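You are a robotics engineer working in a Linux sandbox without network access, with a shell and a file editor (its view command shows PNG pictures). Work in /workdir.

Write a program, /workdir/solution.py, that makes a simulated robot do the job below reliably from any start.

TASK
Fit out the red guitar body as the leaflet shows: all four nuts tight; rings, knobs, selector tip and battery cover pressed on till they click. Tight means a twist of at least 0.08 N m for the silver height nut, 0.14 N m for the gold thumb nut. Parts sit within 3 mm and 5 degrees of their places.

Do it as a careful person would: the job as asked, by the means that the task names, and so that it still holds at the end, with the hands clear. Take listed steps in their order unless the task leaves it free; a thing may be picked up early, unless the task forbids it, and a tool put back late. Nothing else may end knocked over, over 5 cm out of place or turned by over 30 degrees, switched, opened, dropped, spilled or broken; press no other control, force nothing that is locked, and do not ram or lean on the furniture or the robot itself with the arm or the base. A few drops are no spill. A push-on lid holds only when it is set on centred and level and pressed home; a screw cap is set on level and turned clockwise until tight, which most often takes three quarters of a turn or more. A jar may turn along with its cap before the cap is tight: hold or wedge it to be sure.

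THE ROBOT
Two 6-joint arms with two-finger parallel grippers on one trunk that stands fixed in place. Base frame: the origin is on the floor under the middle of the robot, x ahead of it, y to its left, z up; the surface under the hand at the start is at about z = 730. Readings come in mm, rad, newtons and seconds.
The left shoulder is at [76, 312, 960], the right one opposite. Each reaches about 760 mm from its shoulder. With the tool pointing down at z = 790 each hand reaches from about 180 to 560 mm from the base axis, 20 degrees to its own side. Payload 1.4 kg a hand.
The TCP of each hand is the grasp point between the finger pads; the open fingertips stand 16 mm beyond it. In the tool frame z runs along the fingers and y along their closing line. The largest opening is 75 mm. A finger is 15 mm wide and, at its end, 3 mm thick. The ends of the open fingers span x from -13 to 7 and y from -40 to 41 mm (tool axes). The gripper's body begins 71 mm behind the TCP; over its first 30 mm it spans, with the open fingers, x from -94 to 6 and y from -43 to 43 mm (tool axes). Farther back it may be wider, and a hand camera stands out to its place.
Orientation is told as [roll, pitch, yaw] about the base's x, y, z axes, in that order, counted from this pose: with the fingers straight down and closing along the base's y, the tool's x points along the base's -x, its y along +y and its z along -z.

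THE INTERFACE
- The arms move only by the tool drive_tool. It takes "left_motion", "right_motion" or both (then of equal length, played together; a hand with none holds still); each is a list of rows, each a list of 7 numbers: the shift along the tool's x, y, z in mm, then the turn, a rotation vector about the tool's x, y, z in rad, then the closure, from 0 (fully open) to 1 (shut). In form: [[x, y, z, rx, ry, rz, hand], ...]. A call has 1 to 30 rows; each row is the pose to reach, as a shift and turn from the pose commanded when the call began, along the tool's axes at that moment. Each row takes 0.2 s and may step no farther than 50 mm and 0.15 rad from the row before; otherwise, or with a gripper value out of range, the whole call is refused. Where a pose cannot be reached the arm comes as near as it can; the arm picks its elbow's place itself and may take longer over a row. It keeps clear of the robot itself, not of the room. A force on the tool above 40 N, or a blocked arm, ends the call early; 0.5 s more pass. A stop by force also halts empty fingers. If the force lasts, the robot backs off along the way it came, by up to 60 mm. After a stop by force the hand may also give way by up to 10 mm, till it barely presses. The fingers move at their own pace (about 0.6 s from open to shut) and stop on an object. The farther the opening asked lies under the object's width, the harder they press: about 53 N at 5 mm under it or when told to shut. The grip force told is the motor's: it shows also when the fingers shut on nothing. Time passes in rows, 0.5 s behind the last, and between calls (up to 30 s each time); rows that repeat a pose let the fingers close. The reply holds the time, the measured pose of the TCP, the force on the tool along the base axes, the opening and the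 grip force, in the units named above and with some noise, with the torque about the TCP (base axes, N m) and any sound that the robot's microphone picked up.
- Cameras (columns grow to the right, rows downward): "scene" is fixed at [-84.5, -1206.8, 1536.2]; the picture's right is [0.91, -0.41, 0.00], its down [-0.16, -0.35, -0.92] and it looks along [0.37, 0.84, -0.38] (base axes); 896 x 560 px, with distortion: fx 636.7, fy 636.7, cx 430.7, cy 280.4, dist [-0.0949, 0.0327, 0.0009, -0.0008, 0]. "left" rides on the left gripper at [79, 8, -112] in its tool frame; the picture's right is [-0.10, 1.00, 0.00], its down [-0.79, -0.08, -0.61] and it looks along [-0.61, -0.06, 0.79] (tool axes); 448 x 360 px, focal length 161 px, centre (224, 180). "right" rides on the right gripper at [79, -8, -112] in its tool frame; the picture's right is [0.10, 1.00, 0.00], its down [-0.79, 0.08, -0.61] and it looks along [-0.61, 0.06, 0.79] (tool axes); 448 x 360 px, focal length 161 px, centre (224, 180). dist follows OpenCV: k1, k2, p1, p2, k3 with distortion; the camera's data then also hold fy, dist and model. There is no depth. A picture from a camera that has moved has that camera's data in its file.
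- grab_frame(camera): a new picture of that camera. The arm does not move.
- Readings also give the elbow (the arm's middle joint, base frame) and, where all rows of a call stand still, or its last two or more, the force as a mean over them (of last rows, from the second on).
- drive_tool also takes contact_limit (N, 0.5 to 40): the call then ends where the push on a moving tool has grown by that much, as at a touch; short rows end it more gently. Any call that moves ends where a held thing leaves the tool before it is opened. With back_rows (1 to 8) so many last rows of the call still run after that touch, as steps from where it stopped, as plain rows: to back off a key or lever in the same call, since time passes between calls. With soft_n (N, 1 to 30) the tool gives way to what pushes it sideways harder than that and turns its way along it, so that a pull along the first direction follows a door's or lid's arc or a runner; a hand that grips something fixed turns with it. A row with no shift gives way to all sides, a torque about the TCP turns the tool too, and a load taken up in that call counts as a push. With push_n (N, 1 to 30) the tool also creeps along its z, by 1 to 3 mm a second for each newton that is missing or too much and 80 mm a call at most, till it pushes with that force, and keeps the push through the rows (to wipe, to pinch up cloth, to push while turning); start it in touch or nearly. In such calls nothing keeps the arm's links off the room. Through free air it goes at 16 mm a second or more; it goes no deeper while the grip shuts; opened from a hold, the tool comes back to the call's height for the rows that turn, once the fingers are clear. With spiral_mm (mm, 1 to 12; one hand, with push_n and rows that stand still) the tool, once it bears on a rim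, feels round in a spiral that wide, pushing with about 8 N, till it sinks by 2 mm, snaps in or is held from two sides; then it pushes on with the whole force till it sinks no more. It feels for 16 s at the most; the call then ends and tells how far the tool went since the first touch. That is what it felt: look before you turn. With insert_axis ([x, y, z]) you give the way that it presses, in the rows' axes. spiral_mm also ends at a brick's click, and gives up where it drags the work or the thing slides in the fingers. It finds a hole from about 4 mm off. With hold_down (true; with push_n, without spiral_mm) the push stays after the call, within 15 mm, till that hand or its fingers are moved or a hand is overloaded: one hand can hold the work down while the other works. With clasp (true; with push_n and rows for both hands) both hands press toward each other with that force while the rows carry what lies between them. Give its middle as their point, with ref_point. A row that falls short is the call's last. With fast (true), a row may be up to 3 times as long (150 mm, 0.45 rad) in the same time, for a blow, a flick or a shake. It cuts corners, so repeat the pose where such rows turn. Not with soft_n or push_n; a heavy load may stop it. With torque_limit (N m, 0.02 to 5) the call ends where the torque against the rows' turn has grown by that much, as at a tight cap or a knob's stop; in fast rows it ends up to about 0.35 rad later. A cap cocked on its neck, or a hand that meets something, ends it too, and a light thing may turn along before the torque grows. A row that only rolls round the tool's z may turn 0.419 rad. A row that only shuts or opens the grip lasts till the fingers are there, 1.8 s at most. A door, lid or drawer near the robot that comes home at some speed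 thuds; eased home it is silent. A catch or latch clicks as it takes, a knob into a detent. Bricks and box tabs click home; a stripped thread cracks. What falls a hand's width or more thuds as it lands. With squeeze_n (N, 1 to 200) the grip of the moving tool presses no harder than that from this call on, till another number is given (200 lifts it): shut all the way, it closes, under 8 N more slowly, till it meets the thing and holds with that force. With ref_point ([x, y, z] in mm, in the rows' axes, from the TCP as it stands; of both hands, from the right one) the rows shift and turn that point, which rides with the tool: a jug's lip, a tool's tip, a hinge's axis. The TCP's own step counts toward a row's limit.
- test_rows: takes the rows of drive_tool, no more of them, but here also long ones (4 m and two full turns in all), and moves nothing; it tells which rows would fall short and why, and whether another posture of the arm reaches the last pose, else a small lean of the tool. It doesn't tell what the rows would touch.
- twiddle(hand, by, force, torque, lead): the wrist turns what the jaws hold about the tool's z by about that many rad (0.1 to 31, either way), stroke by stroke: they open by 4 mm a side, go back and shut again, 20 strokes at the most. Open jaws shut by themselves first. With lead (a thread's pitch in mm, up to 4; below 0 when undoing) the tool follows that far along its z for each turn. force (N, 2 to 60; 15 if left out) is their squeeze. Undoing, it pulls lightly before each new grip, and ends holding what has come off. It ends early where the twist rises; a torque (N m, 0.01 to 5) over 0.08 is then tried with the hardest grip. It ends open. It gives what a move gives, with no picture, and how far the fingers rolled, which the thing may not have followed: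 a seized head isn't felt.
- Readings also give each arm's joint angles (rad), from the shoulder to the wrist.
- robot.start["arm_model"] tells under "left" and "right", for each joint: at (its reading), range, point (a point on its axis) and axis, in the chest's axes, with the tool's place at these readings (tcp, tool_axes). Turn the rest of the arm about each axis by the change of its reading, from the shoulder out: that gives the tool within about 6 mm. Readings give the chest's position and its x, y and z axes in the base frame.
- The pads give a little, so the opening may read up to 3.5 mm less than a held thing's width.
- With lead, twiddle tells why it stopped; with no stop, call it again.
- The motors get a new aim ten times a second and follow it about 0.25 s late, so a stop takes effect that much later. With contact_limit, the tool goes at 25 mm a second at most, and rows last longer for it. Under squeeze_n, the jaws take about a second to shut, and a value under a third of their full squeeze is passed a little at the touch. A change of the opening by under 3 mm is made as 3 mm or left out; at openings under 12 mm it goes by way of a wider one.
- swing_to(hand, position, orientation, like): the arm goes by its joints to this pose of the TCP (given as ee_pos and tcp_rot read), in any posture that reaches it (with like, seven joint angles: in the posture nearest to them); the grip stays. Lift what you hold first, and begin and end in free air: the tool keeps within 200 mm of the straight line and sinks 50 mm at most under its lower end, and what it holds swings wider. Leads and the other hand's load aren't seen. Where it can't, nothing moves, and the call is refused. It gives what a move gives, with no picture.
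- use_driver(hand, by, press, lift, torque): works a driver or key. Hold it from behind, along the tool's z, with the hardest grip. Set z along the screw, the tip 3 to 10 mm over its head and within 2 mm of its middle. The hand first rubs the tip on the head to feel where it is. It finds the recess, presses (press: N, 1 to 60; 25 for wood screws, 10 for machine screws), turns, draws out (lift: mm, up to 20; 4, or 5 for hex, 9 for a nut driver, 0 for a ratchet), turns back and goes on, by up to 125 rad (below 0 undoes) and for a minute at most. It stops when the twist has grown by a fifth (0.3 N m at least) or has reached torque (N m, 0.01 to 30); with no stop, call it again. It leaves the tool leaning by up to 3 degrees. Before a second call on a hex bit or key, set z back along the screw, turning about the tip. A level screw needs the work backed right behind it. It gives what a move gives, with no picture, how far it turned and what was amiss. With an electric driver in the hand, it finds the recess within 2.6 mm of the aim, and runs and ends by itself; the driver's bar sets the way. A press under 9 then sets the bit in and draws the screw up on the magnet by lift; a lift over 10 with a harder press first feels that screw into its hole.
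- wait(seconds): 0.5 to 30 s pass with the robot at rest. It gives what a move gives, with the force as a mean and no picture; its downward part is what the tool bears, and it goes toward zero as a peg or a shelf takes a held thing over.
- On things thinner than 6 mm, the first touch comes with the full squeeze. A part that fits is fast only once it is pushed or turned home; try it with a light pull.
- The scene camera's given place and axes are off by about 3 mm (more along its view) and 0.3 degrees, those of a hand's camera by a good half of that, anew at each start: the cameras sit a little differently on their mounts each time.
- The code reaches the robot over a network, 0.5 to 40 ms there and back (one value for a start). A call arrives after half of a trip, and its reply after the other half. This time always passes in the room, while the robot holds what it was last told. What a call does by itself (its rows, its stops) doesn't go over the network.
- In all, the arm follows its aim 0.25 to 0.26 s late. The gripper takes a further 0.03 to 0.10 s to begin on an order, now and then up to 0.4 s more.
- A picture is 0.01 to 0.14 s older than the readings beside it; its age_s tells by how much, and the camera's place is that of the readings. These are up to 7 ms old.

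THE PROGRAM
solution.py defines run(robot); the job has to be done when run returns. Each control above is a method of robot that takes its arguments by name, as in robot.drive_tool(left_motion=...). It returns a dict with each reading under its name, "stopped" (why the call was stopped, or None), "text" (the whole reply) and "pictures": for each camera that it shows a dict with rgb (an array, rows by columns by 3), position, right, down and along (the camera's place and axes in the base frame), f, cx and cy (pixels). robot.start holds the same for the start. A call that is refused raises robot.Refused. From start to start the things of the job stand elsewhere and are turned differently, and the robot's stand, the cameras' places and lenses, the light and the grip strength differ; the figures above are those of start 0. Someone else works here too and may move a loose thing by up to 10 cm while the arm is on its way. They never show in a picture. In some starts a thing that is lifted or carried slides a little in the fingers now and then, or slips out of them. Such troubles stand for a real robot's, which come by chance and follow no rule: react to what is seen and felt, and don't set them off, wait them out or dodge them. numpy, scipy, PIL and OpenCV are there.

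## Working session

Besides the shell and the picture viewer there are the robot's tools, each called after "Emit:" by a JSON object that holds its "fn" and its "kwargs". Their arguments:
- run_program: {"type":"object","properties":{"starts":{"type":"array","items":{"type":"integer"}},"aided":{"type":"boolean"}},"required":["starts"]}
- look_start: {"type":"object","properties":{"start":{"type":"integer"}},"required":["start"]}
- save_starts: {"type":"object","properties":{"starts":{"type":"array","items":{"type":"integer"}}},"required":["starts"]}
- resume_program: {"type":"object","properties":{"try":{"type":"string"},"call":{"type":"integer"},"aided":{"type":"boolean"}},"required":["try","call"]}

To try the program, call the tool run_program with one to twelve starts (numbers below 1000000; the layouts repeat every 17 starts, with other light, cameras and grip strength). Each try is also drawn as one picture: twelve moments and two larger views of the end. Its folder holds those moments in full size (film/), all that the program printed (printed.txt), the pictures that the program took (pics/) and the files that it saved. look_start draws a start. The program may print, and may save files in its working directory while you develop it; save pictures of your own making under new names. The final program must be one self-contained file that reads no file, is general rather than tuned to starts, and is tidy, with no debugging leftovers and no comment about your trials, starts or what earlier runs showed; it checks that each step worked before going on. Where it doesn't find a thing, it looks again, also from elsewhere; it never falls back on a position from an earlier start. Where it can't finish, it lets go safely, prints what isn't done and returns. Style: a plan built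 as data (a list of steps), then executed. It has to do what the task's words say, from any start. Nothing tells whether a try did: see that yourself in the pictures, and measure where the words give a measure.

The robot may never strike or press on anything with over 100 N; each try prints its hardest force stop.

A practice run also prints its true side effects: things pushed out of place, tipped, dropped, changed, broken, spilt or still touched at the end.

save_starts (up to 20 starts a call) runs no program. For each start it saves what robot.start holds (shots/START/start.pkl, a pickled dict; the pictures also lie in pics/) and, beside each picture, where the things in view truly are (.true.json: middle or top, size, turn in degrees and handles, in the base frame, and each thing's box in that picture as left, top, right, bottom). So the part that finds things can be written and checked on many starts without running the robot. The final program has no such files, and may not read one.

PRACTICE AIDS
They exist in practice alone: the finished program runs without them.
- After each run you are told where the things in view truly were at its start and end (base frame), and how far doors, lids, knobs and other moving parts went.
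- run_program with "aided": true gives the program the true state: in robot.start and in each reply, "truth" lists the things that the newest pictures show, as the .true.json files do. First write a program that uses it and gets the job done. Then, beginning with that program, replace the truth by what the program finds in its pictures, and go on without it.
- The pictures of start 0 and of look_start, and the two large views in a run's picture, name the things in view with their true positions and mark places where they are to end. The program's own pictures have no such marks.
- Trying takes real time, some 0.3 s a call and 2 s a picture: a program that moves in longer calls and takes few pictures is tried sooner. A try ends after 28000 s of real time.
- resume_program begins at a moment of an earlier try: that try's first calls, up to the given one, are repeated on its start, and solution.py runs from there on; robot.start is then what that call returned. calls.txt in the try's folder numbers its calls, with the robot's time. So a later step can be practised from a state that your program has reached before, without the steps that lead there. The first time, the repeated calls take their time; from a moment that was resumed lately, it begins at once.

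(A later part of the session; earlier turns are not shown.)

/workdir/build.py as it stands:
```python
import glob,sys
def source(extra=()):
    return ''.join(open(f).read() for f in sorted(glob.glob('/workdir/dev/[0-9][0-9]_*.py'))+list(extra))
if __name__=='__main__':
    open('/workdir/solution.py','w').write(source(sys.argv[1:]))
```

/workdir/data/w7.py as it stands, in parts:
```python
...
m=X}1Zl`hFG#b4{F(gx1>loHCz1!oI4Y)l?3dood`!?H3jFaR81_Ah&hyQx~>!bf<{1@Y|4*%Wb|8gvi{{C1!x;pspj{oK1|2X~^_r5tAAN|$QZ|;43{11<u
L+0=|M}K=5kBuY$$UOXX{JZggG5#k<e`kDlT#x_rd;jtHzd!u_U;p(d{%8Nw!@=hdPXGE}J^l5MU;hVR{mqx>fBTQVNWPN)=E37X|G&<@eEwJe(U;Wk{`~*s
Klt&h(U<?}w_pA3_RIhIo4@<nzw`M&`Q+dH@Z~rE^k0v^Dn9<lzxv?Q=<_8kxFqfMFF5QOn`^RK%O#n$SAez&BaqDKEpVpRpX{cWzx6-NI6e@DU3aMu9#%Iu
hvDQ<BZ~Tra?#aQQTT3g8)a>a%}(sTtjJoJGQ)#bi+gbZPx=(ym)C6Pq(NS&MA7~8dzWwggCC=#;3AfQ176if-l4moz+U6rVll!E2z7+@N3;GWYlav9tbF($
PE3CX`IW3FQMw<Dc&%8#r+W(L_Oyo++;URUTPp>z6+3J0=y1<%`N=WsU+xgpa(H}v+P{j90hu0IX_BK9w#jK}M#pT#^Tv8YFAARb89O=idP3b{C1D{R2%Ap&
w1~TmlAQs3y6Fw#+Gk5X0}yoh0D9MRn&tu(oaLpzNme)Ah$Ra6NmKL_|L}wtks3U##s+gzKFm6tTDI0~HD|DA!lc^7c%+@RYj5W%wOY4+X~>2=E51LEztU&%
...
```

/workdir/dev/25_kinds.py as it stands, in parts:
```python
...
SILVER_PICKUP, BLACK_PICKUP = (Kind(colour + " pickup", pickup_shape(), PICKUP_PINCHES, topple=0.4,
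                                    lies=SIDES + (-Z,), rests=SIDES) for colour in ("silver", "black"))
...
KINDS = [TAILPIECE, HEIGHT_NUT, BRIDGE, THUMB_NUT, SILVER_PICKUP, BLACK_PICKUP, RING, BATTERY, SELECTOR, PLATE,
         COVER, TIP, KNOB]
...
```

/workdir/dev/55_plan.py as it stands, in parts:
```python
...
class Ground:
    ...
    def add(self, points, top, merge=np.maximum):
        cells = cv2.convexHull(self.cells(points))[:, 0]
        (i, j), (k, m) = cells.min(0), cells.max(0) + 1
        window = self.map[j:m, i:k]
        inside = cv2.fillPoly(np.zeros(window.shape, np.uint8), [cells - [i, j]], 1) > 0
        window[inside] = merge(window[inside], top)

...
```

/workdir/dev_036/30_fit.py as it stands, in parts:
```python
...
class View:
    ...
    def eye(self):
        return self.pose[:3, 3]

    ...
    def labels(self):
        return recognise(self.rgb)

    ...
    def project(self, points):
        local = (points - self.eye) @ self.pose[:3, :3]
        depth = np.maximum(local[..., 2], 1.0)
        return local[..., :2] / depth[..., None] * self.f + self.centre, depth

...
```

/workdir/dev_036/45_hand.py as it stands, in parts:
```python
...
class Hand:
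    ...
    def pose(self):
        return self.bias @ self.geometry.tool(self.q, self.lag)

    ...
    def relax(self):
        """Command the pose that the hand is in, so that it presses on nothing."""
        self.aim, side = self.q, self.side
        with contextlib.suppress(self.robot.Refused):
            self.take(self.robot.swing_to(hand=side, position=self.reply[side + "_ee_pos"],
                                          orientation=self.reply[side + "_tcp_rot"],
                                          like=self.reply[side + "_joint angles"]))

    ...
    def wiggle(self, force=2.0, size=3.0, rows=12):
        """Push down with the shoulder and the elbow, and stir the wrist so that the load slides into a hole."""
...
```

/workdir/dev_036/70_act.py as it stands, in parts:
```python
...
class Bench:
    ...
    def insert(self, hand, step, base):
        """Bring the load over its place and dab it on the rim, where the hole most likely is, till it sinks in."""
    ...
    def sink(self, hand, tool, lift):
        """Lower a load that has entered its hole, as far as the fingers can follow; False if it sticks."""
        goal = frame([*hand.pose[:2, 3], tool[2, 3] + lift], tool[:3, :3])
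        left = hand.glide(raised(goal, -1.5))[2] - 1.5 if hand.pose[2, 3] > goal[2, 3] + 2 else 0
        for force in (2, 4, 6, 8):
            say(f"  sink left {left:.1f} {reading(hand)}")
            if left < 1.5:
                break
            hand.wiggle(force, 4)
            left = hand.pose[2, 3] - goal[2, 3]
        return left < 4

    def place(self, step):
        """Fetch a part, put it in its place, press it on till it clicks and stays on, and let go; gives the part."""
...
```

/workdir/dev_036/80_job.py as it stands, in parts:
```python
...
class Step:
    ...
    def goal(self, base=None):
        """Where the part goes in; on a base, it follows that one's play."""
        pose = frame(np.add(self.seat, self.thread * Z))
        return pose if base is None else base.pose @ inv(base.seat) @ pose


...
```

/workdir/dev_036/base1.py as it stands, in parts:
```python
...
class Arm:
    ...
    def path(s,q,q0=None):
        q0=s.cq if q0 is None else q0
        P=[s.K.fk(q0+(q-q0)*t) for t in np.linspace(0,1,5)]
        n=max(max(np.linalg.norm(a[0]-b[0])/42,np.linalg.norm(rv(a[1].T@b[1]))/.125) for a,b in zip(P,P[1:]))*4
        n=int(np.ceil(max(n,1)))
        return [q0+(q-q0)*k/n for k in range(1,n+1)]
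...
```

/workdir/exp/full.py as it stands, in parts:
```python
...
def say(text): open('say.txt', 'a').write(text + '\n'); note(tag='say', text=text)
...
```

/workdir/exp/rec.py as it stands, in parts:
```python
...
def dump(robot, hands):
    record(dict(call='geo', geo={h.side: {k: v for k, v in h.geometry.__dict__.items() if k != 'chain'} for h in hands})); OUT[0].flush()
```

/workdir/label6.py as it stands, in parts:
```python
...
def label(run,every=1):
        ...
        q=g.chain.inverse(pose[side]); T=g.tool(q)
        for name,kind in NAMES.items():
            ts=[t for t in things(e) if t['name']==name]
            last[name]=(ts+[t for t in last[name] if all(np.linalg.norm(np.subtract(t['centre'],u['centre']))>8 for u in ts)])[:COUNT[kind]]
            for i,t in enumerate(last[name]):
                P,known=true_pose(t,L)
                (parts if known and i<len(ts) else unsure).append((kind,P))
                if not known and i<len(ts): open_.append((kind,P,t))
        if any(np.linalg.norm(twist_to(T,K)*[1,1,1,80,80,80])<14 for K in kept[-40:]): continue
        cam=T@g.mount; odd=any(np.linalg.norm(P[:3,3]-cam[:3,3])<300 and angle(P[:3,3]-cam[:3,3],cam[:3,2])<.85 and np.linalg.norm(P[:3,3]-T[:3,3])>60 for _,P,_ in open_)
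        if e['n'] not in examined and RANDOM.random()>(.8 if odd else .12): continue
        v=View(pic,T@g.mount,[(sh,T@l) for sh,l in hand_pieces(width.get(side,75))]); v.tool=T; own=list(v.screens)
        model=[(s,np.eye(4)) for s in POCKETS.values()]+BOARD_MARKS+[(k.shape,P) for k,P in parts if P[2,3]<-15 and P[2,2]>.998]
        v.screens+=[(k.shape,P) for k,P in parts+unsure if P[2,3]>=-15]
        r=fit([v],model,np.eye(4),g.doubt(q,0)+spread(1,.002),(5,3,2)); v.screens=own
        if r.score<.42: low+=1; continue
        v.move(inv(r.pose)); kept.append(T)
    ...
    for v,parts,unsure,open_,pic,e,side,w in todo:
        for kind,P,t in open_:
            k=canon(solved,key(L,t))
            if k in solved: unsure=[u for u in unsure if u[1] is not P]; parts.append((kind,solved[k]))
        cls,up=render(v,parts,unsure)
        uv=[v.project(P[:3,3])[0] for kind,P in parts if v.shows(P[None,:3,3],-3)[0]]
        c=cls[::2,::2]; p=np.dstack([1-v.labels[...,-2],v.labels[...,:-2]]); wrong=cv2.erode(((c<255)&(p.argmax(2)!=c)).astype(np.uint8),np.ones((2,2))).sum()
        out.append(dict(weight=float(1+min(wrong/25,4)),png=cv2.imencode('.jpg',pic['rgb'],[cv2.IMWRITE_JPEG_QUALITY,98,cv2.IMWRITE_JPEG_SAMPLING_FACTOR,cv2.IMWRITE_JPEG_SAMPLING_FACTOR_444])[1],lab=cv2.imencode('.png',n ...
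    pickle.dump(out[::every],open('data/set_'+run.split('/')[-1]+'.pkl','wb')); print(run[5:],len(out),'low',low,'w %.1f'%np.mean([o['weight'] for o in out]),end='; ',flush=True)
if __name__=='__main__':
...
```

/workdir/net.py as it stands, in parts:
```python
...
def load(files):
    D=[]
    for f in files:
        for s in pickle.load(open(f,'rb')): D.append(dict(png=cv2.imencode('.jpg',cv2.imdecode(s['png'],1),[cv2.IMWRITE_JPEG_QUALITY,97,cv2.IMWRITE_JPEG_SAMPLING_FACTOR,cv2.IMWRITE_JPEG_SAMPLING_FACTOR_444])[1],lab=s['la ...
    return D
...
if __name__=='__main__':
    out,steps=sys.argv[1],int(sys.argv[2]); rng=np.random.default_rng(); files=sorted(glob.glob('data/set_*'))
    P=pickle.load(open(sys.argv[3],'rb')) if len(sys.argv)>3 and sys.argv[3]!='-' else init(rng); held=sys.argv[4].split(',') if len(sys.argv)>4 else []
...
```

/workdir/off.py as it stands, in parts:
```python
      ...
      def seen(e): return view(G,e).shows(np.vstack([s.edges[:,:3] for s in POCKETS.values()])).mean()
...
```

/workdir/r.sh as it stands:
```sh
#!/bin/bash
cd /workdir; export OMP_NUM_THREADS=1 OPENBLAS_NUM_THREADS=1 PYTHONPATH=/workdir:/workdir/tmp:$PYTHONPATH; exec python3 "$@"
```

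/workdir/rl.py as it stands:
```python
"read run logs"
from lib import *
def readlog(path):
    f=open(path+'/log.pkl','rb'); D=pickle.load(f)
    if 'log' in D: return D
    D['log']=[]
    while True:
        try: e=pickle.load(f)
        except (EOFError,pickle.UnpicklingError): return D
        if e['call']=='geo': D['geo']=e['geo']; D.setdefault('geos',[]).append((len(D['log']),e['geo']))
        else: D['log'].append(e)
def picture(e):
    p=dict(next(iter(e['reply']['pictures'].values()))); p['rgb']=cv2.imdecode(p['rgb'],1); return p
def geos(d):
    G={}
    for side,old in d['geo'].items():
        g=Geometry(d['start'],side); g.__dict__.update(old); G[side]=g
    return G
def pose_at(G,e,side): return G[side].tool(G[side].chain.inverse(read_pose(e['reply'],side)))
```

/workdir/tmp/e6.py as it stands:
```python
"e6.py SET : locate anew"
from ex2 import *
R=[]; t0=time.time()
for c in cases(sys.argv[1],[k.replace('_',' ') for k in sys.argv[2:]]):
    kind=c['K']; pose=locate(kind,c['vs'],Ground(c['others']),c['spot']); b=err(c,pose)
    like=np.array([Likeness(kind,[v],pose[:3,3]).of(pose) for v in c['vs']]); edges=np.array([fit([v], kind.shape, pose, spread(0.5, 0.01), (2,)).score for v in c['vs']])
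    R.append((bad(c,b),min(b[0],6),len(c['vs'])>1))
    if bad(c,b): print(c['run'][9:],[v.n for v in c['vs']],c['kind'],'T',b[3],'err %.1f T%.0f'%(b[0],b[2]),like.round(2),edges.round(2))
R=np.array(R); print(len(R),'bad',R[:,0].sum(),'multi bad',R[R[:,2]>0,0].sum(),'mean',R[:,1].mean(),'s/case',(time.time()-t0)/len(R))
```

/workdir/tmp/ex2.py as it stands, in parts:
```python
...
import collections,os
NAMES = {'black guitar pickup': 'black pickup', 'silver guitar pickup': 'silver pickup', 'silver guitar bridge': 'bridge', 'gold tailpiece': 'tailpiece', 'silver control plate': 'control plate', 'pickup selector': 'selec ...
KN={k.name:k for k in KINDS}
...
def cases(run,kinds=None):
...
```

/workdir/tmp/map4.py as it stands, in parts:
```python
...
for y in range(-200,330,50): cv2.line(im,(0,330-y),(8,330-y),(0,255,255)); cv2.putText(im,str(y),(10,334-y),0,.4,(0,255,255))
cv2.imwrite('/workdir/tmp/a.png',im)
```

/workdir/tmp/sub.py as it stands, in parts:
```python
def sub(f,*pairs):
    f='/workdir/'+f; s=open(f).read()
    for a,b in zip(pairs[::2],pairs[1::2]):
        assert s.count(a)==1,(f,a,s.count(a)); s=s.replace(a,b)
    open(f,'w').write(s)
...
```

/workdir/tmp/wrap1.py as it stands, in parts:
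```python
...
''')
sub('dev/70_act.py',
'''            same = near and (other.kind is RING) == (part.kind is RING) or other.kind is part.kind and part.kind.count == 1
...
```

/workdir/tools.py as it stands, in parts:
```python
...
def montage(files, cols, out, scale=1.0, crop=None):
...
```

```bash
cd /workdir; cat > tmp/lab.py <<'EOF'
from ex2 import *
ims=[];seen=set()
for c in cases('035',['silver pickup']):
    if '194' not in c['run']: continue
    v=c['vs'][-1]; 
    if len(ims)>=18 or (c['t'].get('tilt'),round(v.eye[0]/20),round(v.eye[1]/20)) in seen: continue
    seen.add((c['t'].get('tilt'),round(v.eye[0]/20),round(v.eye[1]/20)))
    lab=cv2.resize(v.labels[...,[KINDS.index(SILVER_PICKUP),-2,-1]],None,fx=2,fy=2)
    L=(np.clip(np.dstack([lab[...,1]-lab[...,0],lab[...,0],lab[...,0]*lab[...,2]]),0,1)*255).astype(np.uint8)
    for im in (v.rgb[...,::-1],L):
        x=cut(cv2.resize(im,None,fx=4,fy=4),v,c['true'],60*v.f/v.project(c['true'])[1],4,240); cv2.putText(x,'%d T%s'%(v.n,c['t'].get('tilt')),(2,12),0,.45,(0,255,255),1); ims.append(x)
montage(ims,6,'tmp/a.png')
EOF
./r.sh tmp/lab.py; cat net.py | head -70 | cut -c1-240; cat tmp/e6_lean7.txt | tail -3 | cut -c1-200; pgrep -af e6.py
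```

```text
"a small U-shaped net in numpy, and its training: net.py OUT steps [init] [holdout]"
import os; os.environ['OMP_NUM_THREADS']=os.environ['OPENBLAS_NUM_THREADS']='1'
import numpy as np, cv2, pickle, glob, sys, time, gc
from scipy.linalg.blas import sgemm
cv2.setNumThreads(1)
WIDTHS=(20,32,40,40); NC=14; f4=np.float32
def shapes():
    a,b,c,d=WIDTHS
    return [(9,12,a),(9,a,a), (1,4*a,b),(9,b,b),(9,b,b), (1,4*b,c),(9,c,c),(9,c,c), (1,4*c,d),(9,d,d), (1,d,c),(1,c,b),(9,b,b),(1,b,a),(9,a,a),(1,a,NC+1)]
def init(rng):
    P=[]
    for i,(k,m,n) in enumerate(shapes()):
        g=.35 if (k==9 and i>0) or i in(10,11,13,15) else 1
        P+=[(rng.standard_normal((k,m,n))*g*(2/(k*m))**.5).astype(f4),np.zeros(n,f4)]
    P[-1][0]=3; return P
def s2d(x):
    N,H,W,C=x.shape; return x.reshape(N,H//2,2,W//2,2,C).transpose(0,1,3,2,4,5).reshape(N,H//2,W//2,4*C)
def d2s(x):
    N,H,W,C=x.shape; return x.reshape(N,H,W,2,2,C//4).transpose(0,1,3,2,4,5).reshape(N,2*H,2*W,C//4)
def pad(x):
    N,H,W,C=x.shape; o=np.zeros((N,H+2,W+2,C),f4); o[:,1:-1,1:-1]=x; return o
class Tape:
    def __init__(s,P): s.P,s.G,s.i=P,[None]*len(P),0
    def conv(s,x,relu=True):
        i=s.i; s.i+=2; W,b=s.P[i:i+2]; N,H,Wd,C=x.shape; n=W.shape[2]
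        if len(W)==1:
            xf=x.reshape(-1,C); y=(xf@W[0]).reshape(N,H,Wd,n); y+=b
        else:
            xf=pad(x).reshape(-1,C); o=np.zeros((len(xf),n),f4); m=Wd+3; M=len(xf)-2*m; offs=[r*(Wd+2)+c for r in range(3) for c in range(3)]
            for k,off in enumerate(offs): sgemm(1.,W[k].T,xf[off:off+M].T,1.,o[m:m+M].T,overwrite_c=1)
            y=o.reshape(N,H+2,Wd+2,n)[:,1:-1,1:-1]+b
        if relu: np.maximum(y,0,out=y)
        def back(g):
            if relu: g=g*(y>0)
            gf=g.reshape(-1,n); s.G[i+1]=np.ones(len(gf),f4)@gf
            if len(W)==1: s.G[i]=(xf.T@gf)[None]; return (gf@W[0].T).reshape(x.shape)
            gp=pad(g).reshape(-1,n)[m:m+M]; s.G[i]=np.stack([xf[off:off+M].T@gp for off in offs])
            if i==0: return None
            dx=np.zeros_like(xf)
            for k,off in enumerate(offs): sgemm(1.,W[k].T,gp.T,1.,dx[off:off+M].T,trans_a=1,overwrite_c=1)
            return dx.reshape(N,H+2,Wd+2,C)[:,1:-1,1:-1]
        return y,back
    def run(s,x):
        backs=[]; skips=[]; sg={}
        def res(x):
            y,b=s.conv(x); backs.append(lambda g:g+b(g)); return x+y
        for level,n in enumerate((1,2,2,1)):
            x,b=s.conv(s2d(x)); backs.append((lambda g,b=b,level=level:d2s(b(g))+sg[level-1]) if level else b)
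            for _ in range(n): x=res(x)
            skips.append(x)
        for level,n in ((2,0),(1,1),(0,1)):
            y,b=s.conv(x,False); N,H,W,C=y.shape
            x=(skips[level].reshape(N,H,2,W,2,C)+y[:,:,None,:,None]).reshape(N,2*H,2*W,C)
            def up(g,b=b,level=level,sh=(N,H,2,W,2,C)):
                sg[level]=g; g=g.reshape(sh); return b(g[:,:,0,:,0]+g[:,:,0,:,1]+g[:,:,1,:,0]+g[:,:,1,:,1])
            backs.append(up)
            for _ in range(n): x=res(x)
        y,b=s.conv(x,False); backs.append(b); s.backs=backs; return y
    def backward(s,g):
        for b in s.backs[::-1]: g=b(g)
        s.backs=None; return s.G
def prep(rgb): return np.sqrt(rgb.astype(f4)/255)*4-2.4
def predict(P,rgb):
    T=Tape(P); y=T.run(prep(cv2.copyMakeBorder(rgb,0,-rgb.shape[0]%16,0,0,cv2.BORDER_REPLICATE))[None])[0,:rgb.shape[0]//2]; T.backs=None
    e=np.exp(y[...,:NC]-y[...,:NC].max(-1,keepdims=True)); return e/e.sum(-1,keepdims=True),y[...,NC]
def load(files):
    D=[]
    for f in files:
        for s in pickle.load(open(f,'rb')): D.append(dict(png=cv2.imencode('.jpg',cv2.imdecode(s['png'],1),[cv2.IMWRITE_JPEG_QUALITY,97,cv2.IMWRITE_JPEG_SAMPLING_FACTOR,cv2.IMWRITE_JPEG_SAMPLING_FACTOR_444])[1],lab=s['lab'],spots=s['spots']
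    return D
160 [1330] control plate T 13 err 3.5 T15 [1.46] [0.79]
162 [1062] control plate T 13 err 4.2 T62 [0.85] [0.54]
153 bad 21.0 multi bad 3.0 mean 1.9144196098864479 s/case 1.7374278081008812
```

View /workdir/tmp/a.png

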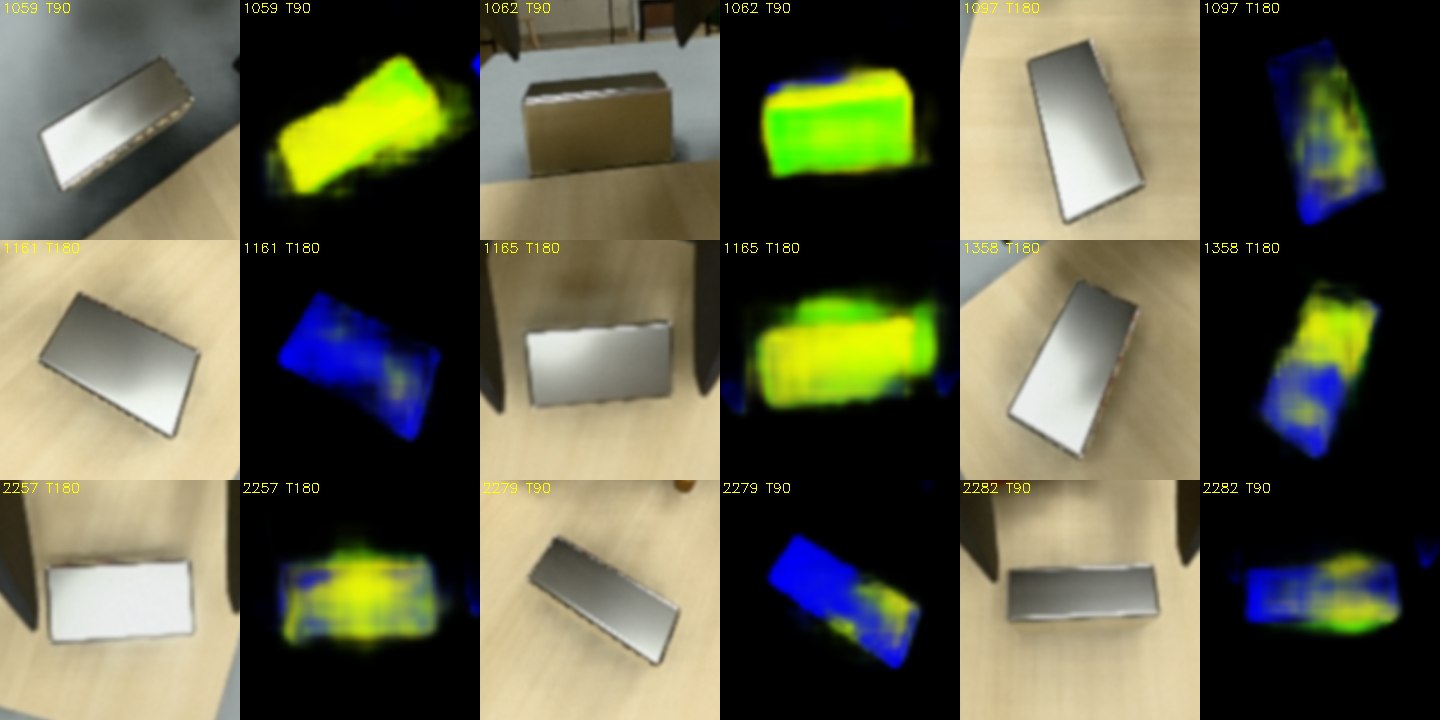

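```bash
cd /workdir; sed -n 70,140p net.py | cut -c1-260; ls data/set_* | wc -l; ./r.sh - <<'EOF'
from lib import *
import collections
for f in sorted(glob.glob('data/set_*')):
    S=pickle.load(open(f,'rb')); c=collections.Counter()
    for s in S:
        for k,P in s.get('parts',[]):
            if k.endswith('pickup') and P[2,2]<.5:
                lab=cv2.imdecode(s['lab'],1); i=[x.name for x in KINDS].index(k)+1; m=lab[...,0]==i
                if m.sum()>300: c[k[:3],round(P[2,2])]+=1; u=lab[...,1][m].mean()
    if c: print(f,len(S),dict(c),u.round())
EOF
```

```text
    return D
S=80
def crops(rng,s,n):
    im=cv2.imdecode(s['png'],1); lab=cv2.imdecode(s['lab'],1); out=[]
    for _ in range(n):
        u=rng.random()
        c=s['hard'][rng.integers(len(s['hard']))]+rng.normal(0,8,2) if u<.2 and len(s['hard']) else s['spots'][rng.integers(len(s['spots']))]+rng.normal(0,14,2) if u<.8 and len(s['spots']) else rng.random(2)*[448,360]
        a=rng.uniform(0,2*np.pi) if rng.random()<.5 else rng.normal(0,.3); k=np.exp(rng.uniform(-.35,.3)); A=k*np.array([[np.cos(a),-np.sin(a)],[np.sin(a),np.cos(a)]])@(np.eye(2)+rng.normal(0,.05,(2,2)))*[rng.choice([-1,1]),1]
        t=c-A@np.array([(S-1)/2]*2)
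        x=cv2.warpAffine(im,np.c_[A,t],(S,S),flags=cv2.INTER_CUBIC|cv2.WARP_INVERSE_MAP,borderMode=cv2.BORDER_REPLICATE).astype(f4)/255
        y=cv2.warpAffine(lab,np.c_[2*A,t+A@[.5,.5]],(S//2,S//2),flags=cv2.INTER_NEAREST|cv2.WARP_INVERSE_MAP,borderValue=(255,0,0))
        if rng.random()<.4: x=cv2.GaussianBlur(x,(0,0),rng.uniform(.4,1.1))
        elif rng.random()<.3: x=x+rng.uniform(0,1)*(x-cv2.GaussianBlur(x,(0,0),1))
        g=x.mean(-1,keepdims=True); x=np.clip(g+(x-g)*f4(np.exp(rng.normal(0,.12))),0,1)**f4(np.exp(rng.normal(0,.12)))*np.exp(rng.normal(0,.17)+rng.normal(0,.05,3)).astype(f4)
        x=x+rng.standard_normal(x.shape,f4)*f4(rng.uniform(0,.015))
        out.append((prep(np.clip(x,0,1)*255),y))
    return out
def score(P,D,mine=False):
    I=np.zeros(NC); U=np.zeros(NC)
    for s in D:
        p,h=predict(P,cv2.imdecode(s['png'],1)); lab=cv2.imdecode(s['lab'],1)[::2,::2,0]; c=p.argmax(-1); ok=lab<255
        gc.collect(0)
        I+=np.bincount(lab[ok&(c==lab)],minlength=NC); U+=np.bincount(lab[ok],minlength=NC)+np.bincount(c[ok&(c!=lab)],minlength=NC)
        if mine: s['hard']=np.argwhere(cv2.erode((ok&(c!=lab)).astype(np.uint8),np.ones((2,2))))[:,::-1]*2.
    return (I/np.maximum(U,1)).round(2)
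if __name__=='__main__':
    out,steps=sys.argv[1],int(sys.argv[2]); rng=np.random.default_rng(); files=sorted(glob.glob('data/set_*'))
    P=pickle.load(open(sys.argv[3],'rb')) if len(sys.argv)>3 and sys.argv[3]!='-' else init(rng); held=sys.argv[4].split(',') if len(sys.argv)>4 else []
    V=load([f for f in files if any(h in f for h in held)]); D=load([f for f in files if not any(h in f for h in held)]); w=np.array([s['w'] for s in D]); w/=w.sum()
    M=[0*p for p in P]; Q=[0*p for p in P]; t0=time.time(); run=0; pool=[]; peak=float(os.environ.get('LR',2.5e-3))
    for it in range(1,steps+1):
        if len(pool)<200:
            for i in rng.choice(len(D),40,p=w): pool+=crops(rng,D[i],6)
            pool=[pool[i] for i in rng.permutation(len(pool))]
        B,pool=pool[:16],pool[16:]; x=np.stack([b[0] for b in B]); lab=np.stack([b[1] for b in B]); c=lab[...,0]; ok=c<255; fg=ok&(c>0)
        T=Tape(P); y=T.run(x); z=y[...,:NC]; e=np.exp(z-z.max(-1,keepdims=True)); p=e/(e@np.ones(NC,f4))[...,None]
        hot=np.eye(256,NC,dtype=f4)[c]; wt=(ok+fg*.5).astype(f4)/c.size; g=np.empty_like(y); g[...,:NC]=(p-hot)*wt[...,None]
        d=y[...,NC]-lab[...,1]/f4(255); g[...,NC]=np.clip(d*8,-1,1)*fg*(1/c.size)
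        run=.995*run+.005*float((-np.log((p*hot).sum(-1)+1e-6)*wt).sum()); G=T.backward(g)
        n=sum(float((a*a).sum()) for a in G)**.5; k=f4(min(1,.5/n)); lr=peak*min(it/500,1)*(.01+.99*.5*(1+np.cos(np.pi*it/steps)))
        for a,m,q,gr in zip(P,M,Q,G):
            gr=gr*k; m*=.9; m+=.1*gr; q*=.99; q+=.01*gr*gr; a*=f4(1-lr*.02); a-=f4(lr*(1-.99**it)**.5/(1-.9**it))*m/(np.sqrt(q)+1e-8)
        if it%50==0: gc.collect()
        if it%5000==0 or it in(100,1000,steps):
            if it>=5000: score(P,[D[i] for i in rng.permutation(len(D))[:600]],True)
            print(it,'%.0fs loss %.4f up %.3f'%(time.time()-t0,run,np.abs(d[fg]).mean()),score(P,V[::2]) if V else '',flush=True); pickle.dump(P,open(out,'wb'))
85
data/set_010_start7.pkl 56 {('sil', 0): 21} 28.0
data/set_023_start75.pkl 298 {('sil', 0): 69} 1.0
data/set_025_start92.pkl 39 {('sil', 0): 9} 32.0
data/set_028_start109.pkl 215 {('sil', 0): 25} 113.0
data/set_030_start126.pkl 88 {('sil', 0): 14} 114.0
data/set_031_start143.pkl 78 {('sil', 0): 10} 117.0
data/set_032_start160.pkl 84 {('sil', 0): 13, ('sil', -1): 2} 3.0
data/set_035_start194.pkl 89 {('sil', 0): 11, ('sil', -1): 10} 2.0
```

```bash
cd /workdir; sed -n 66,70p net.py | cut -c200-520; cp data/set_035_start194.pkl tmp/keep194.pkl; cp data/set_032_start160.pkl tmp/keep160.pkl
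sed -e 's/if e\[.n.\] not in examined and RANDOM.random()>(.8 if odd else .12): continue/if not any("pickup" in t["name"] and (t.get("tilt") or 0)>60 and np.linalg.norm((SHIFT@pose_of(t,L))[:3,3]-cam[:3,3])<380 and angle((SHIFT@pose_of(t,L))[:3,3]-cam[:3,3],cam[:3,2])<.95 for t in things(e)): continue/' -e "s#'data/set_'+run#'data/odd_'+run#" -e 's/<14 for K in kept\[-40:\]/<10 for K in kept[-400:]/' label6.py > label7.py; diff label6.py label7.py | grep -c '^>'; (./r.sh label7.py runs/035_start194 > tmp/l1.txt 2>&1 &  ./r.sh label7.py runs/032_start160 runs/031_start143 runs/030_start126 > tmp/l2.txt 2>&1; wait); cut -c1-200 tmp/l1.txt tmp/l2.txt | tail -30
```

```text
OR_444])[1],lab=s['lab'],spots=s['spots'],hard=[],w=s.get('weight',1.)))

3

   (7, 'silver guitar pickup', 454, 231, 761, 158, 90) 2 0.60/0.43035_start194 31 low 3 w 4.6; 

   (7, 'silver guitar pickup', 452, 339, 761, -30, 90) 3 0.65/0.61032_start160 21 low 0 w 4.3; 031_start143 17 low 0 w 3.9; 
   (7, 'silver guitar pickup', 461, 437, 749, 60, 90) 3 0.71/0.71030_start126 20 low 0 w 3.9; 
```

```bash
cd /workdir; cat > tmp/odd.py <<'EOF'
from lib import *
ims=[]; i=KINDS.index(SILVER_PICKUP)+1
for f in sorted(glob.glob('data/odd_*')):
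    S=pickle.load(open(f,'rb')); keep=[]
    for s in S:
        lab=cv2.imdecode(s['lab'],1); m=lab[...,0]==i; P=[P for k,P in s['parts'] if k=='silver pickup']
        if m.sum()<150 or not P: continue
        s['spots']=np.argwhere(m)[::max(1,m.sum()//20),::-1].astype(float); s['weight']=12. if P[0][2,2]<-.5 else 6.; keep.append(s)
        if m.sum()>900:
            y,x=np.argwhere(m).mean(0); im=cv2.imdecode(s['png'],1)[...,::-1]
            L=np.dstack([(lab[...,0]==255)*128,m*255,m*lab[...,1]]).astype(np.uint8)
            ims+=[cv2.resize(cv2.getRectSubPix(np.ascontiguousarray(a),(110,110),(x,y)),(140,140)) for a in (im,L)]
    print(f,len(keep),sum(s['weight']>7 for s in keep)); pickle.dump(keep,open(f.replace('odd_','set_odd'),'wb'))
print(len(ims)); montage(ims[:96],12,'tmp/a.png')
EOF
./r.sh tmp/odd.py; ./r.sh - <<'EOF'
import pickle,glob
print(sum(s.get('weight',1) for f in glob.glob('data/set_*') for s in pickle.load(open(f,'rb'))))
EOF
```

```text
data/odd_030_start126.pkl 15 0
data/odd_031_start143.pkl 13 0
data/odd_032_start160.pkl 14 3
data/odd_035_start194.pkl 25 12
130
16024.04
```

View /workdir/tmp/a.png

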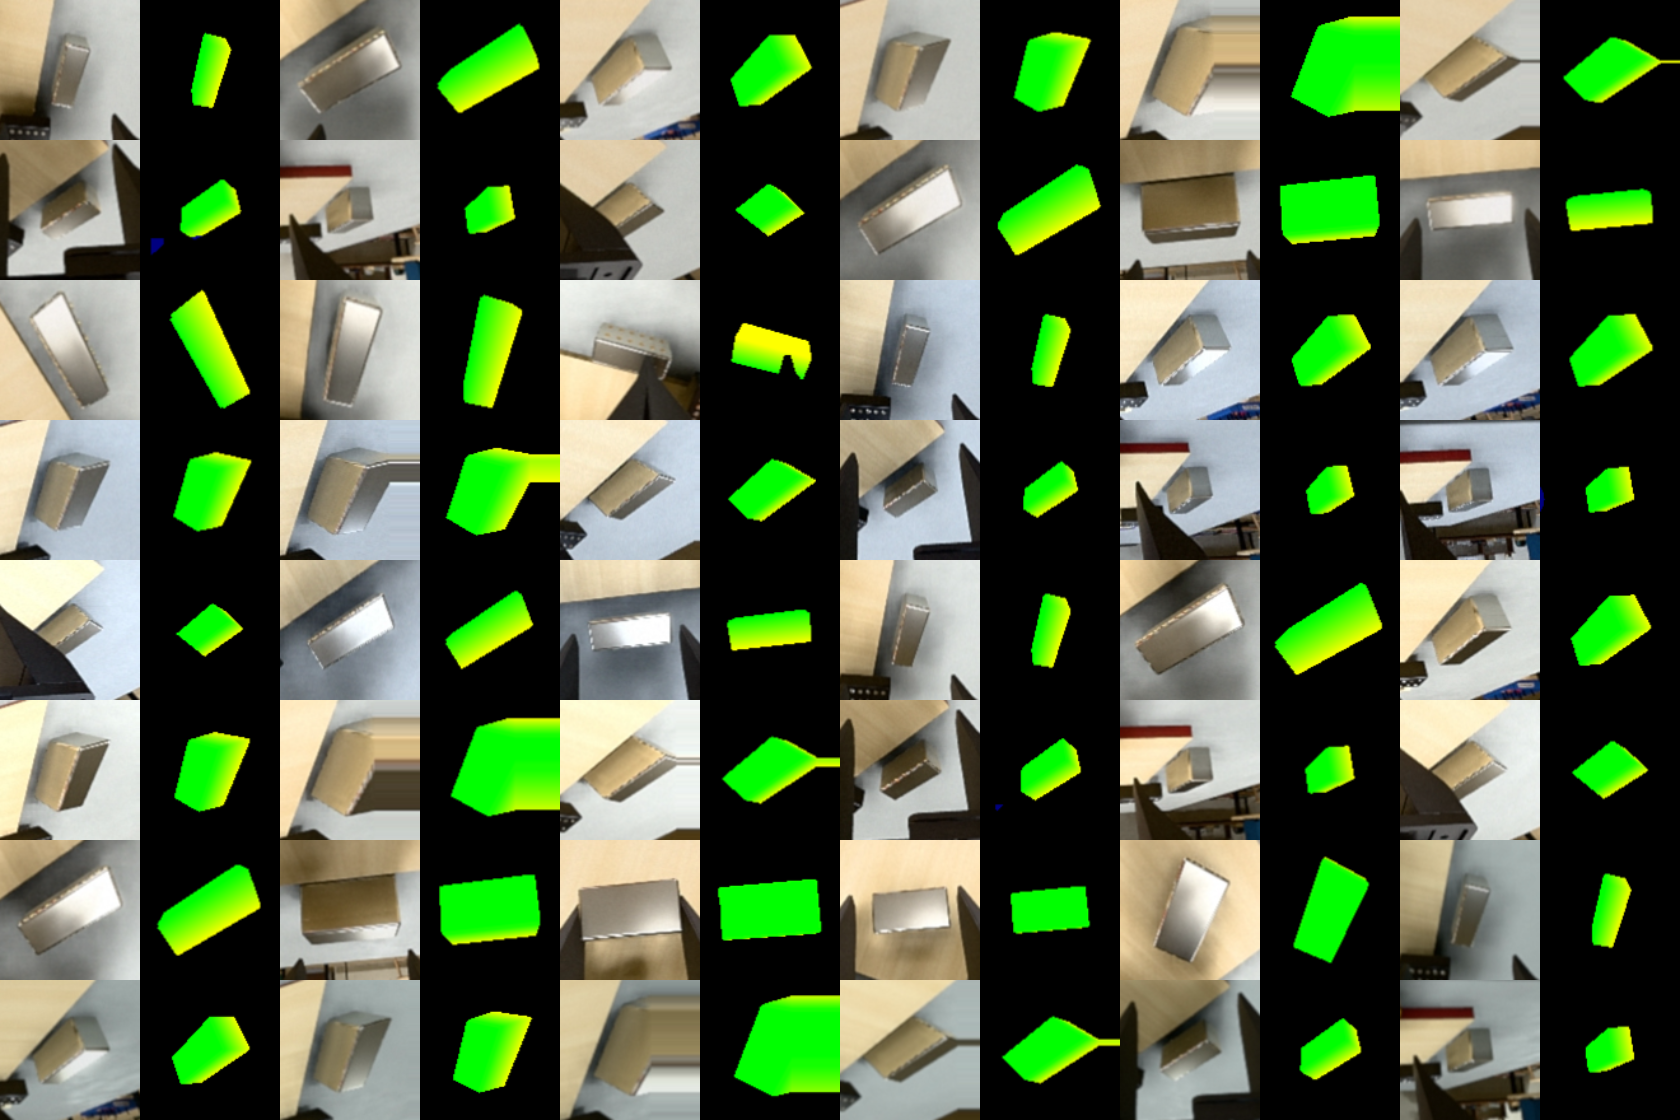

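```bash
cd /workdir; sed -i "s/12. if P\[0\]\[2,2\]<-.5 else 6./26. if P[0][2,2]<-.5 else 7./" tmp/odd.py; ./r.sh tmp/odd.py; (LR=5e-4 nohup python3 net.py data/net8.pkl 6000 data/net7.pkl > tmp/net8.txt 2>&1 &); python3 - <<'EOF'
import sys; sys.path.insert(0,'tmp')
from sub import *
sub('dev/70_act.py','''            if left < 1.5:
                break
            hand.wiggle(force, 4)
            left = hand.pose[2, 3] - goal[2, 3]
        return left < 4
''','''            if left < 1.5:
                return True
            hand.wiggle(force, 4)
            left = hand.pose[2, 3] - goal[2, 3]
        hand.relax()
        return left < 4
''')
EOF
grep -h "sink left" runs/03[456]_*/say.txt | wc -l; python3 - <<'EOF'
import glob,re
for f in sorted(glob.glob('/workdir/runs/03[456]_*/say.txt')):
    L=open(f).read().split('\n'); step=''
    for i,l in enumerate(L):
        if l and not l.startswith(' '): step=l[:14]
        if all('sink left' in x for x in L[i:i+4]) and len(L[i:i+4])==4: print(f[14:26],step,[re.search(r'left (\S+)',x)[1] for x in L[i:i+4]],'|',L[i+4].strip()[:70])
EOF
```

```text
data/odd_030_start126.pkl 15 0
data/odd_031_start143.pkl 13 0
data/odd_032_start160.pkl 14 3
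data/odd_035_start194.pkl 25 12
130
456
034_start173 tailpiece t 10 ['3.1', '3.4', '3.5', '3.5'] | inspect 0.63/0.66 found 74/79 like 0.70 off [ 0.3  0.3  0.4  0.2  0.  
034_start175 height nut t 6 ['1.7', '2.3', '2.3', '2.6'] | inspect 0.62/0.69 found 30/33 like 0.93 off [-1.   0.2 -0.2 -0.  -0.  
034_start175 thumb nut t 11 ['1.6', '2.4', '2.7', '3.1'] | inspect 0.75/0.75 found 44/44 like 0.95 off [-0.3 -0.3 -0.2  0.   0.  
034_start184 height nut t 1 ['2.4', '2.9', '2.8', '2.9'] | inspect 0.64/0.67 found 26/26 like 0.65 off [ 0.5 -0.  -0.1 -0.   0.  
034_start184 bridge t 1069  ['2.0', '1.8', '2.0', '2.1'] | inspect 0.59/0.63 found 57/62 like 0.59 off [-0.8 -0.2  0.1  0.  -0.  
034_start185 height nut t 1 ['2.4', '2.3', '1.9', '2.0'] | inspect 0.72/0.75 found 32/33 like 0.80 off [ 0.1  0.7 -0.  -0.   0.  
035_start188 height nut t 7 ['2.5', '2.5', '2.3', '2.1'] | inspect 0.55/0.61 found 26/28 like 0.28 off [ 0.5  0.2 -0.2 -0.   0.  
035_start188 silver pickup  ['2.6', '2.9', '2.6', '2.6'] | inspect 0.67/0.67 found 93/92 like 0.77 off [ 0.6 -0.6  0.7  0.4  0.  
035_start190 height nut t 1 ['3.0', '3.0', '2.8', '2.7'] | inspect 0.70/0.74 found 30/29 like 0.71 off [ 0.2  0.4 -0.  -0.   0.  
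035_start192 silver pickup  ['1.7', '2.3', '5.9', '0.9'] | inspect 0.83/0.83 found 115/115 like 1.03 off [ 0.6  0.6 -0.2  0.1  0.
035_start194 tailpiece t 10 ['2.5', '2.5', '1.9', '1.6'] | inspect 0.52/0.67 found 59/74 like 0.56 off [-1.2  0.2  7.8 -3.1 -1.5 
036_start206 height nut t 7 ['1.9', '2.1', '2.2', '2.3'] | inspect 0.56/0.60 found 28/29 like 0.90 off [-0.9  0.9 -0.  -0.  -0.  
036_start209 thumb nut t 12 ['1.7', '2.4', '2.6', '2.9'] | inspect 0.63/0.64 found 37/38 like 0.94 off [-0.4  0.   0.  -0.   0.  
036_start212 control plate  ['1.6', '1.9', '1.9', '2.0'] | inspect 0.61/0.62 found 72/73 like 1.13 off [-2.2  1.8 -0.2 -0.  -0.1 
036_start218 height nut t 1 ['3.8', '3.9', '3.8', '4.0'] | load 0.58 found 25/25 value -0.12 gain 0.10 moved 1.6 err [ 0.5 -0.4  
036_start218 height nut t 1 ['4.2', '4.6', '4.6', '4.5'] | inspect 0.66/0.72 found 29/30 like 0.70 off [ 0.3  0.2 -0.1  0.   0.  
036_start220 battery t 2668 ['2.3', '2.7', '2.1', '2.3'] | inspect 0.80/0.88 found 48/55 like 1.17 off [ 1.1  0.8  0.4 -0.   0.  
```

```bash
cd /workdir; grep -l "BUG" runs/03*/say.txt runs/02[5-9]*/say.txt; grep -h -A14 "BUG" runs/03*/say.txt | tail -40 | cut -c1-160; cat exp/full.py; cat final.py; sed -n 1,200p dev/50_body.py
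```

```text
runs/029_start119/say.txt
runs/029_start120/say.txt
runs/029_start121/say.txt
runs/029_start122/say.txt
runs/029_start124/say.txt
runs/029_start125/say.txt
runs/029_start126/say.txt
runs/029_start127/say.txt
runs/029_start128/say.txt
runs/029_start129/say.txt
runs/029_start130/say.txt
runs/029_start131/say.txt
CAP = 4200; T0 = time.time(); real_run = run; BENCH = []
_init = Bench.__init__
def _new(self, robot): _init(self, robot); BENCH.append(self)
Bench.__init__ = _new
NAMES = {'black guitar pickup': BLACK_PICKUP, 'silver guitar pickup': SILVER_PICKUP, 'silver guitar bridge': BRIDGE, 'gold tailpiece': TAILPIECE, 'silver control plate': PLATE, 'pickup selector': SELECTOR, 'blue preamp battery': BATTERY, 'cream pickup ring': RING, 'silver height nut': HEIGHT_NUT, 'gold thumb nut': THUMB_NUT, 'black control knob': KNOB, 'orange selector tip': TIP, 'black battery cover': COVER}
def say(text): open('say.txt', 'a').write(text + '\n'); note(tag='say', text=text)
def extra(text): return ' | '.join(l for l in text.split('\n') if not l.startswith(('left_', 'right_', 'chest', 'head', 't:', 'left joints', 'right joints', 'truth')))[:300]
def reading(hand):
    r = hand.reply; s = hand.side
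    return 'z %.1f F %s w %.1f' % (hand.pose[2, 3], r[s + '_ft_force'], hand.width)
def _true(hand, part):
    b = hand.geometry.body; B = frame([1.35, .9, 0]) @ inv(frame([467 + 50 * round((b[0, 3] - 467) / 50), 42 + 50 * round((b[1, 3] - 42) / 50), 778], rot(-np.pi / 2 * Z)))
    ts = [(apply(B, t['centre']), t) for t in hand.robot.truth or [] if NAMES.get(t['name']) is part.kind]
    return min(ts, key=lambda a: np.linalg.norm(a[0] - part.place)) if ts else (None, None)
def against_truth(hand, part):
    p, t = _true(hand, part)
    return '' if t is None else 'err %s trueT %s' % (part.place - p, t.get('tilt'))
def truth_only(hand, part):
    if not hand.robot.start.get('truth'): return ''
    p, t = _true(hand, part)
    return '' if t is None else 'true %s yaw %s T %s' % (p, t['yaw'], t.get('tilt'))
def known_parts(bench):
    seen = SEEN; dump(None, bench.hands)
    h = bench.hands[0]; keep = h.robot.truth; h.robot.truth = list(seen.values()); out = []
    for p in bench.parts:
        q, t = _true(h, p)
        if t is not None and np.linalg.norm(q - p.place) > 8: out.append('%s off %.0f' % (p.kind.name, np.linalg.norm(q - p.place)))
    h.robot.truth = keep
    return 'body %s known %d %s' % (h.geometry.body[:2, 3], len(bench.parts), out)
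def run(robot):
    robot = Rec(robot)
    try: real_run(robot)
    except Exception: say(traceback.format_exc()); print('CRASH')
    except TimeUp: say('TIME UP'); print('TIME UP')
    say('end t %.0f call %d real %.0f cpu %.0f' % (robot.t, robot.n, time.time() - T0, time.process_time()))
    dump(robot, BENCH[0].hands)
def last_stroke():
    e = [e for e in LOG if e['call'] == 'drive_tool'][-1]; r = e['reply']; side = 'left' if 'left_motion' in e['args'] else 'right'
    return 'Tz %s F %s' % (r[side + '_wrist_torque'][2], r[side + '_ft_force'])
def last_stop():
    for e in list(LOG)[::-1][:14]:
        if e['call'] == 'drive_tool' and (e['reply']['stopped'] or 'out of reach' in e['reply']['text']): return extra(e['reply']['text'])
    return ''
FAILED, BUGS = [], []
_do_step = do_step
def do_step(bench, step):
    robot = bench.hands[0].robot
    say(f"{step.kind.name} t {robot.t:.0f} call {robot.n} real {time.time() - T0:.0f} cpu {time.process_time():.0f}"); dump(robot, bench.hands)
    if step.on in FAILED: return
    try: return _do_step(bench, step)
    except Trouble as error: say(f'  FAILED {error}'); print('FAILED', step.kind.name)
    except Exception:
        say('  BUG ' + traceback.format_exc()[-700:]); print('BUG', step.kind.name); BUGS.append(1)
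        if len(BUGS) > 1: raise
        with contextlib.suppress(Trouble): bench.recover()
    FAILED.append(step.kind)
"final.py [OUT]: the tidy program, without the logging lines; lists unused names"
import build,re,ast,sys,collections
src=''.join(l for l in build.source().splitlines(True) if not re.match(r'\s*(say|note)\(',l))
head=open('/workdir/dev/head.txt').read()
src=head+src
open(sys.argv[1] if len(sys.argv)>1 else '/workdir/tmp/final_solution.py','w').write(src)
tree=ast.parse(src)
for f in ast.walk(tree):
    if isinstance(f,ast.FunctionDef):
        st={n.id for n in ast.walk(f) if isinstance(n,ast.Name) and isinstance(n.ctx,ast.Store)}|{a.arg for a in f.args.args}
        ld={n.id for n in ast.walk(f) if isinstance(n,ast.Name) and isinstance(n.ctx,ast.Load)}
        for n in st-ld-{'_','self'}: print('unused',f.name,n)
code=src[:src.index('NET_WEIGHTS = ')]
names=[n.name for n in ast.walk(tree) if isinstance(n,(ast.FunctionDef,ast.ClassDef))]+[t.id for n in tree.body if isinstance(n,ast.Assign) for t in ast.walk(n) if isinstance(t,ast.Name) and isinstance(t.ctx,ast.Store)]
names+=[n.attr for n in ast.walk(tree) if isinstance(n,ast.Attribute) and isinstance(n.ctx,ast.Store)]
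for n in set(names):
    if len(re.findall(r'\b'+n+r'\b',code))<2 and not n.startswith('__') and n not in('run','NET_WEIGHTS'): print('once',n)
L=code.splitlines(); print(len(L),'lines; long',sum(len(l)>120 for l in L),'max',max(map(len,L)), 'bytes',len(src))
exec(compile(src,'final','exec'),{'__name__':'x'}) if False else None


# ---------------------------------------------------------------- finding the guitar body

BODY_VIEWS = ((510, 0, 330), (510, 0, 260), (500, 150, 330), (500, -150, 330), (400, 0, 380), (620, 0, 380))


def spot_body(view):
    """The pose of the red body's outline in a picture, in the frame of the camera's pose."""
    cell, half = 4.0, 52
    rgb = view.pixels
    red = np.where((rgb[..., 0] > 1.7 * rgb[..., 1:].max(2)) & (rgb[..., 0] > 45), 1, -1).astype(np.float32)
    xs, ys = np.meshgrid(np.arange(50, 1000, cell), np.arange(-550, 550, cell))
    ground = np.stack([xs, ys, np.full_like(xs, BODY_Z)], -1)
    plan = sample(red, view.project(ground)[0]) * view.shows(ground.reshape(-1, 3)).reshape(xs.shape)
    best = (0, None)
    for yaw in np.arange(72) * np.pi / 36:
        outline = (OUTLINE @ rot(yaw * Z)[:2, :2].T / cell + half).round().astype(np.int32)
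        stencil = cv2.polylines(np.zeros((2 * half + 1,) * 2, np.float32), [outline], True, -1, 9)
        match = cv2.matchTemplate(plan.astype(np.float32), cv2.fillPoly(stencil, [outline], 1), cv2.TM_CCORR)
        _, score, _, (i, j) = cv2.minMaxLoc(match)
        if score / np.abs(stencil).sum() > best[0]:
            best = (score / np.abs(stencil).sum(), frame(ground[j + half, i + half], rot(yaw * Z)))
    return best[1] if best[0] > 0.3 else None


def learn_from(hand, view, marks, screens=FIXTURES, on_body=False):
    """Fit the board's marks or the body's to a picture, and let the arm learn from it.

    Gives the marks' pose, or None if they were not made out.
    """
    geometry = hand.geometry
    expected = geometry.marks(on_body)

    def fitted(stride, reaches, n=1):
        cov = geometry.doubt(hand.q, hand.lag, on_body=on_body) + spread([stride, stride, 0], [0, 0, stride / 300])
        steps = set(stride * np.arange(-n, n + 1))
        shifts = itertools.product(steps, steps, {-stride, 0, stride})
        starts = [frame([x, y, 0], rot(turn / 170 * Z)) @ expected for x, y, turn in shifts]
        return max((fit([view], marks, T, cov, reaches, expected, screens) for T in starts), key=lambda r: r.found)

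    result = fitted(0 if geometry.lessons else 12, (8, 6, 4, 3, 2) if geometry.lessons < 10 else (5, 3, 2))
    if geometry.lessons and result.score < 0.5 and result.amount > 60:
        wider = fitted(7, (5, 3, 2), 2)
        say(f"    wider {result.score:.2f} {wider.score:.2f} {wider.pose[:3, 3]}")
        if wider.score > result.score + 0.2:
            result = wider
            geometry.loosen(4, 2)
    note(tag="marks", score=result.score, amount=result.amount, pose=inv(expected) @ result.pose, play=on_body)
    if result.score < 0.5 or result.amount < (20 if geometry.lessons else 90):
        return None
    geometry.learn(hand.q, hand.lag, view.pose, result, on_body)
    change = hand.pose @ inv(view.tool)
    view.move(change)
    return change @ result.pose


def find_body(hand, marks):
    """Look for the body from one place after another, until its pockets are made out."""
    def view_of(x, y, distance):
        goal = hand.reachable_gaze(np.array([x, y, 0.0]), distance, 0.3)
        if goal is None:
            raise Trouble("a view was out of reach")
        hand.travel(goal, 4)
        return hand.look()

    for place in BODY_VIEWS:
        with contextlib.suppress(Trouble):
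            hand.geometry.reset(frame([0, 0, BODY_Z]))
            view = view_of(*place)
            view.move(hand.geometry.body)
            body = spot_body(view)
            if body is not None:
                hand.geometry.reset(body)
                if learn_from(hand, view_of(-20, 0, 240), marks) is not None:
                    return
    raise Trouble("the guitar body was not found")
```

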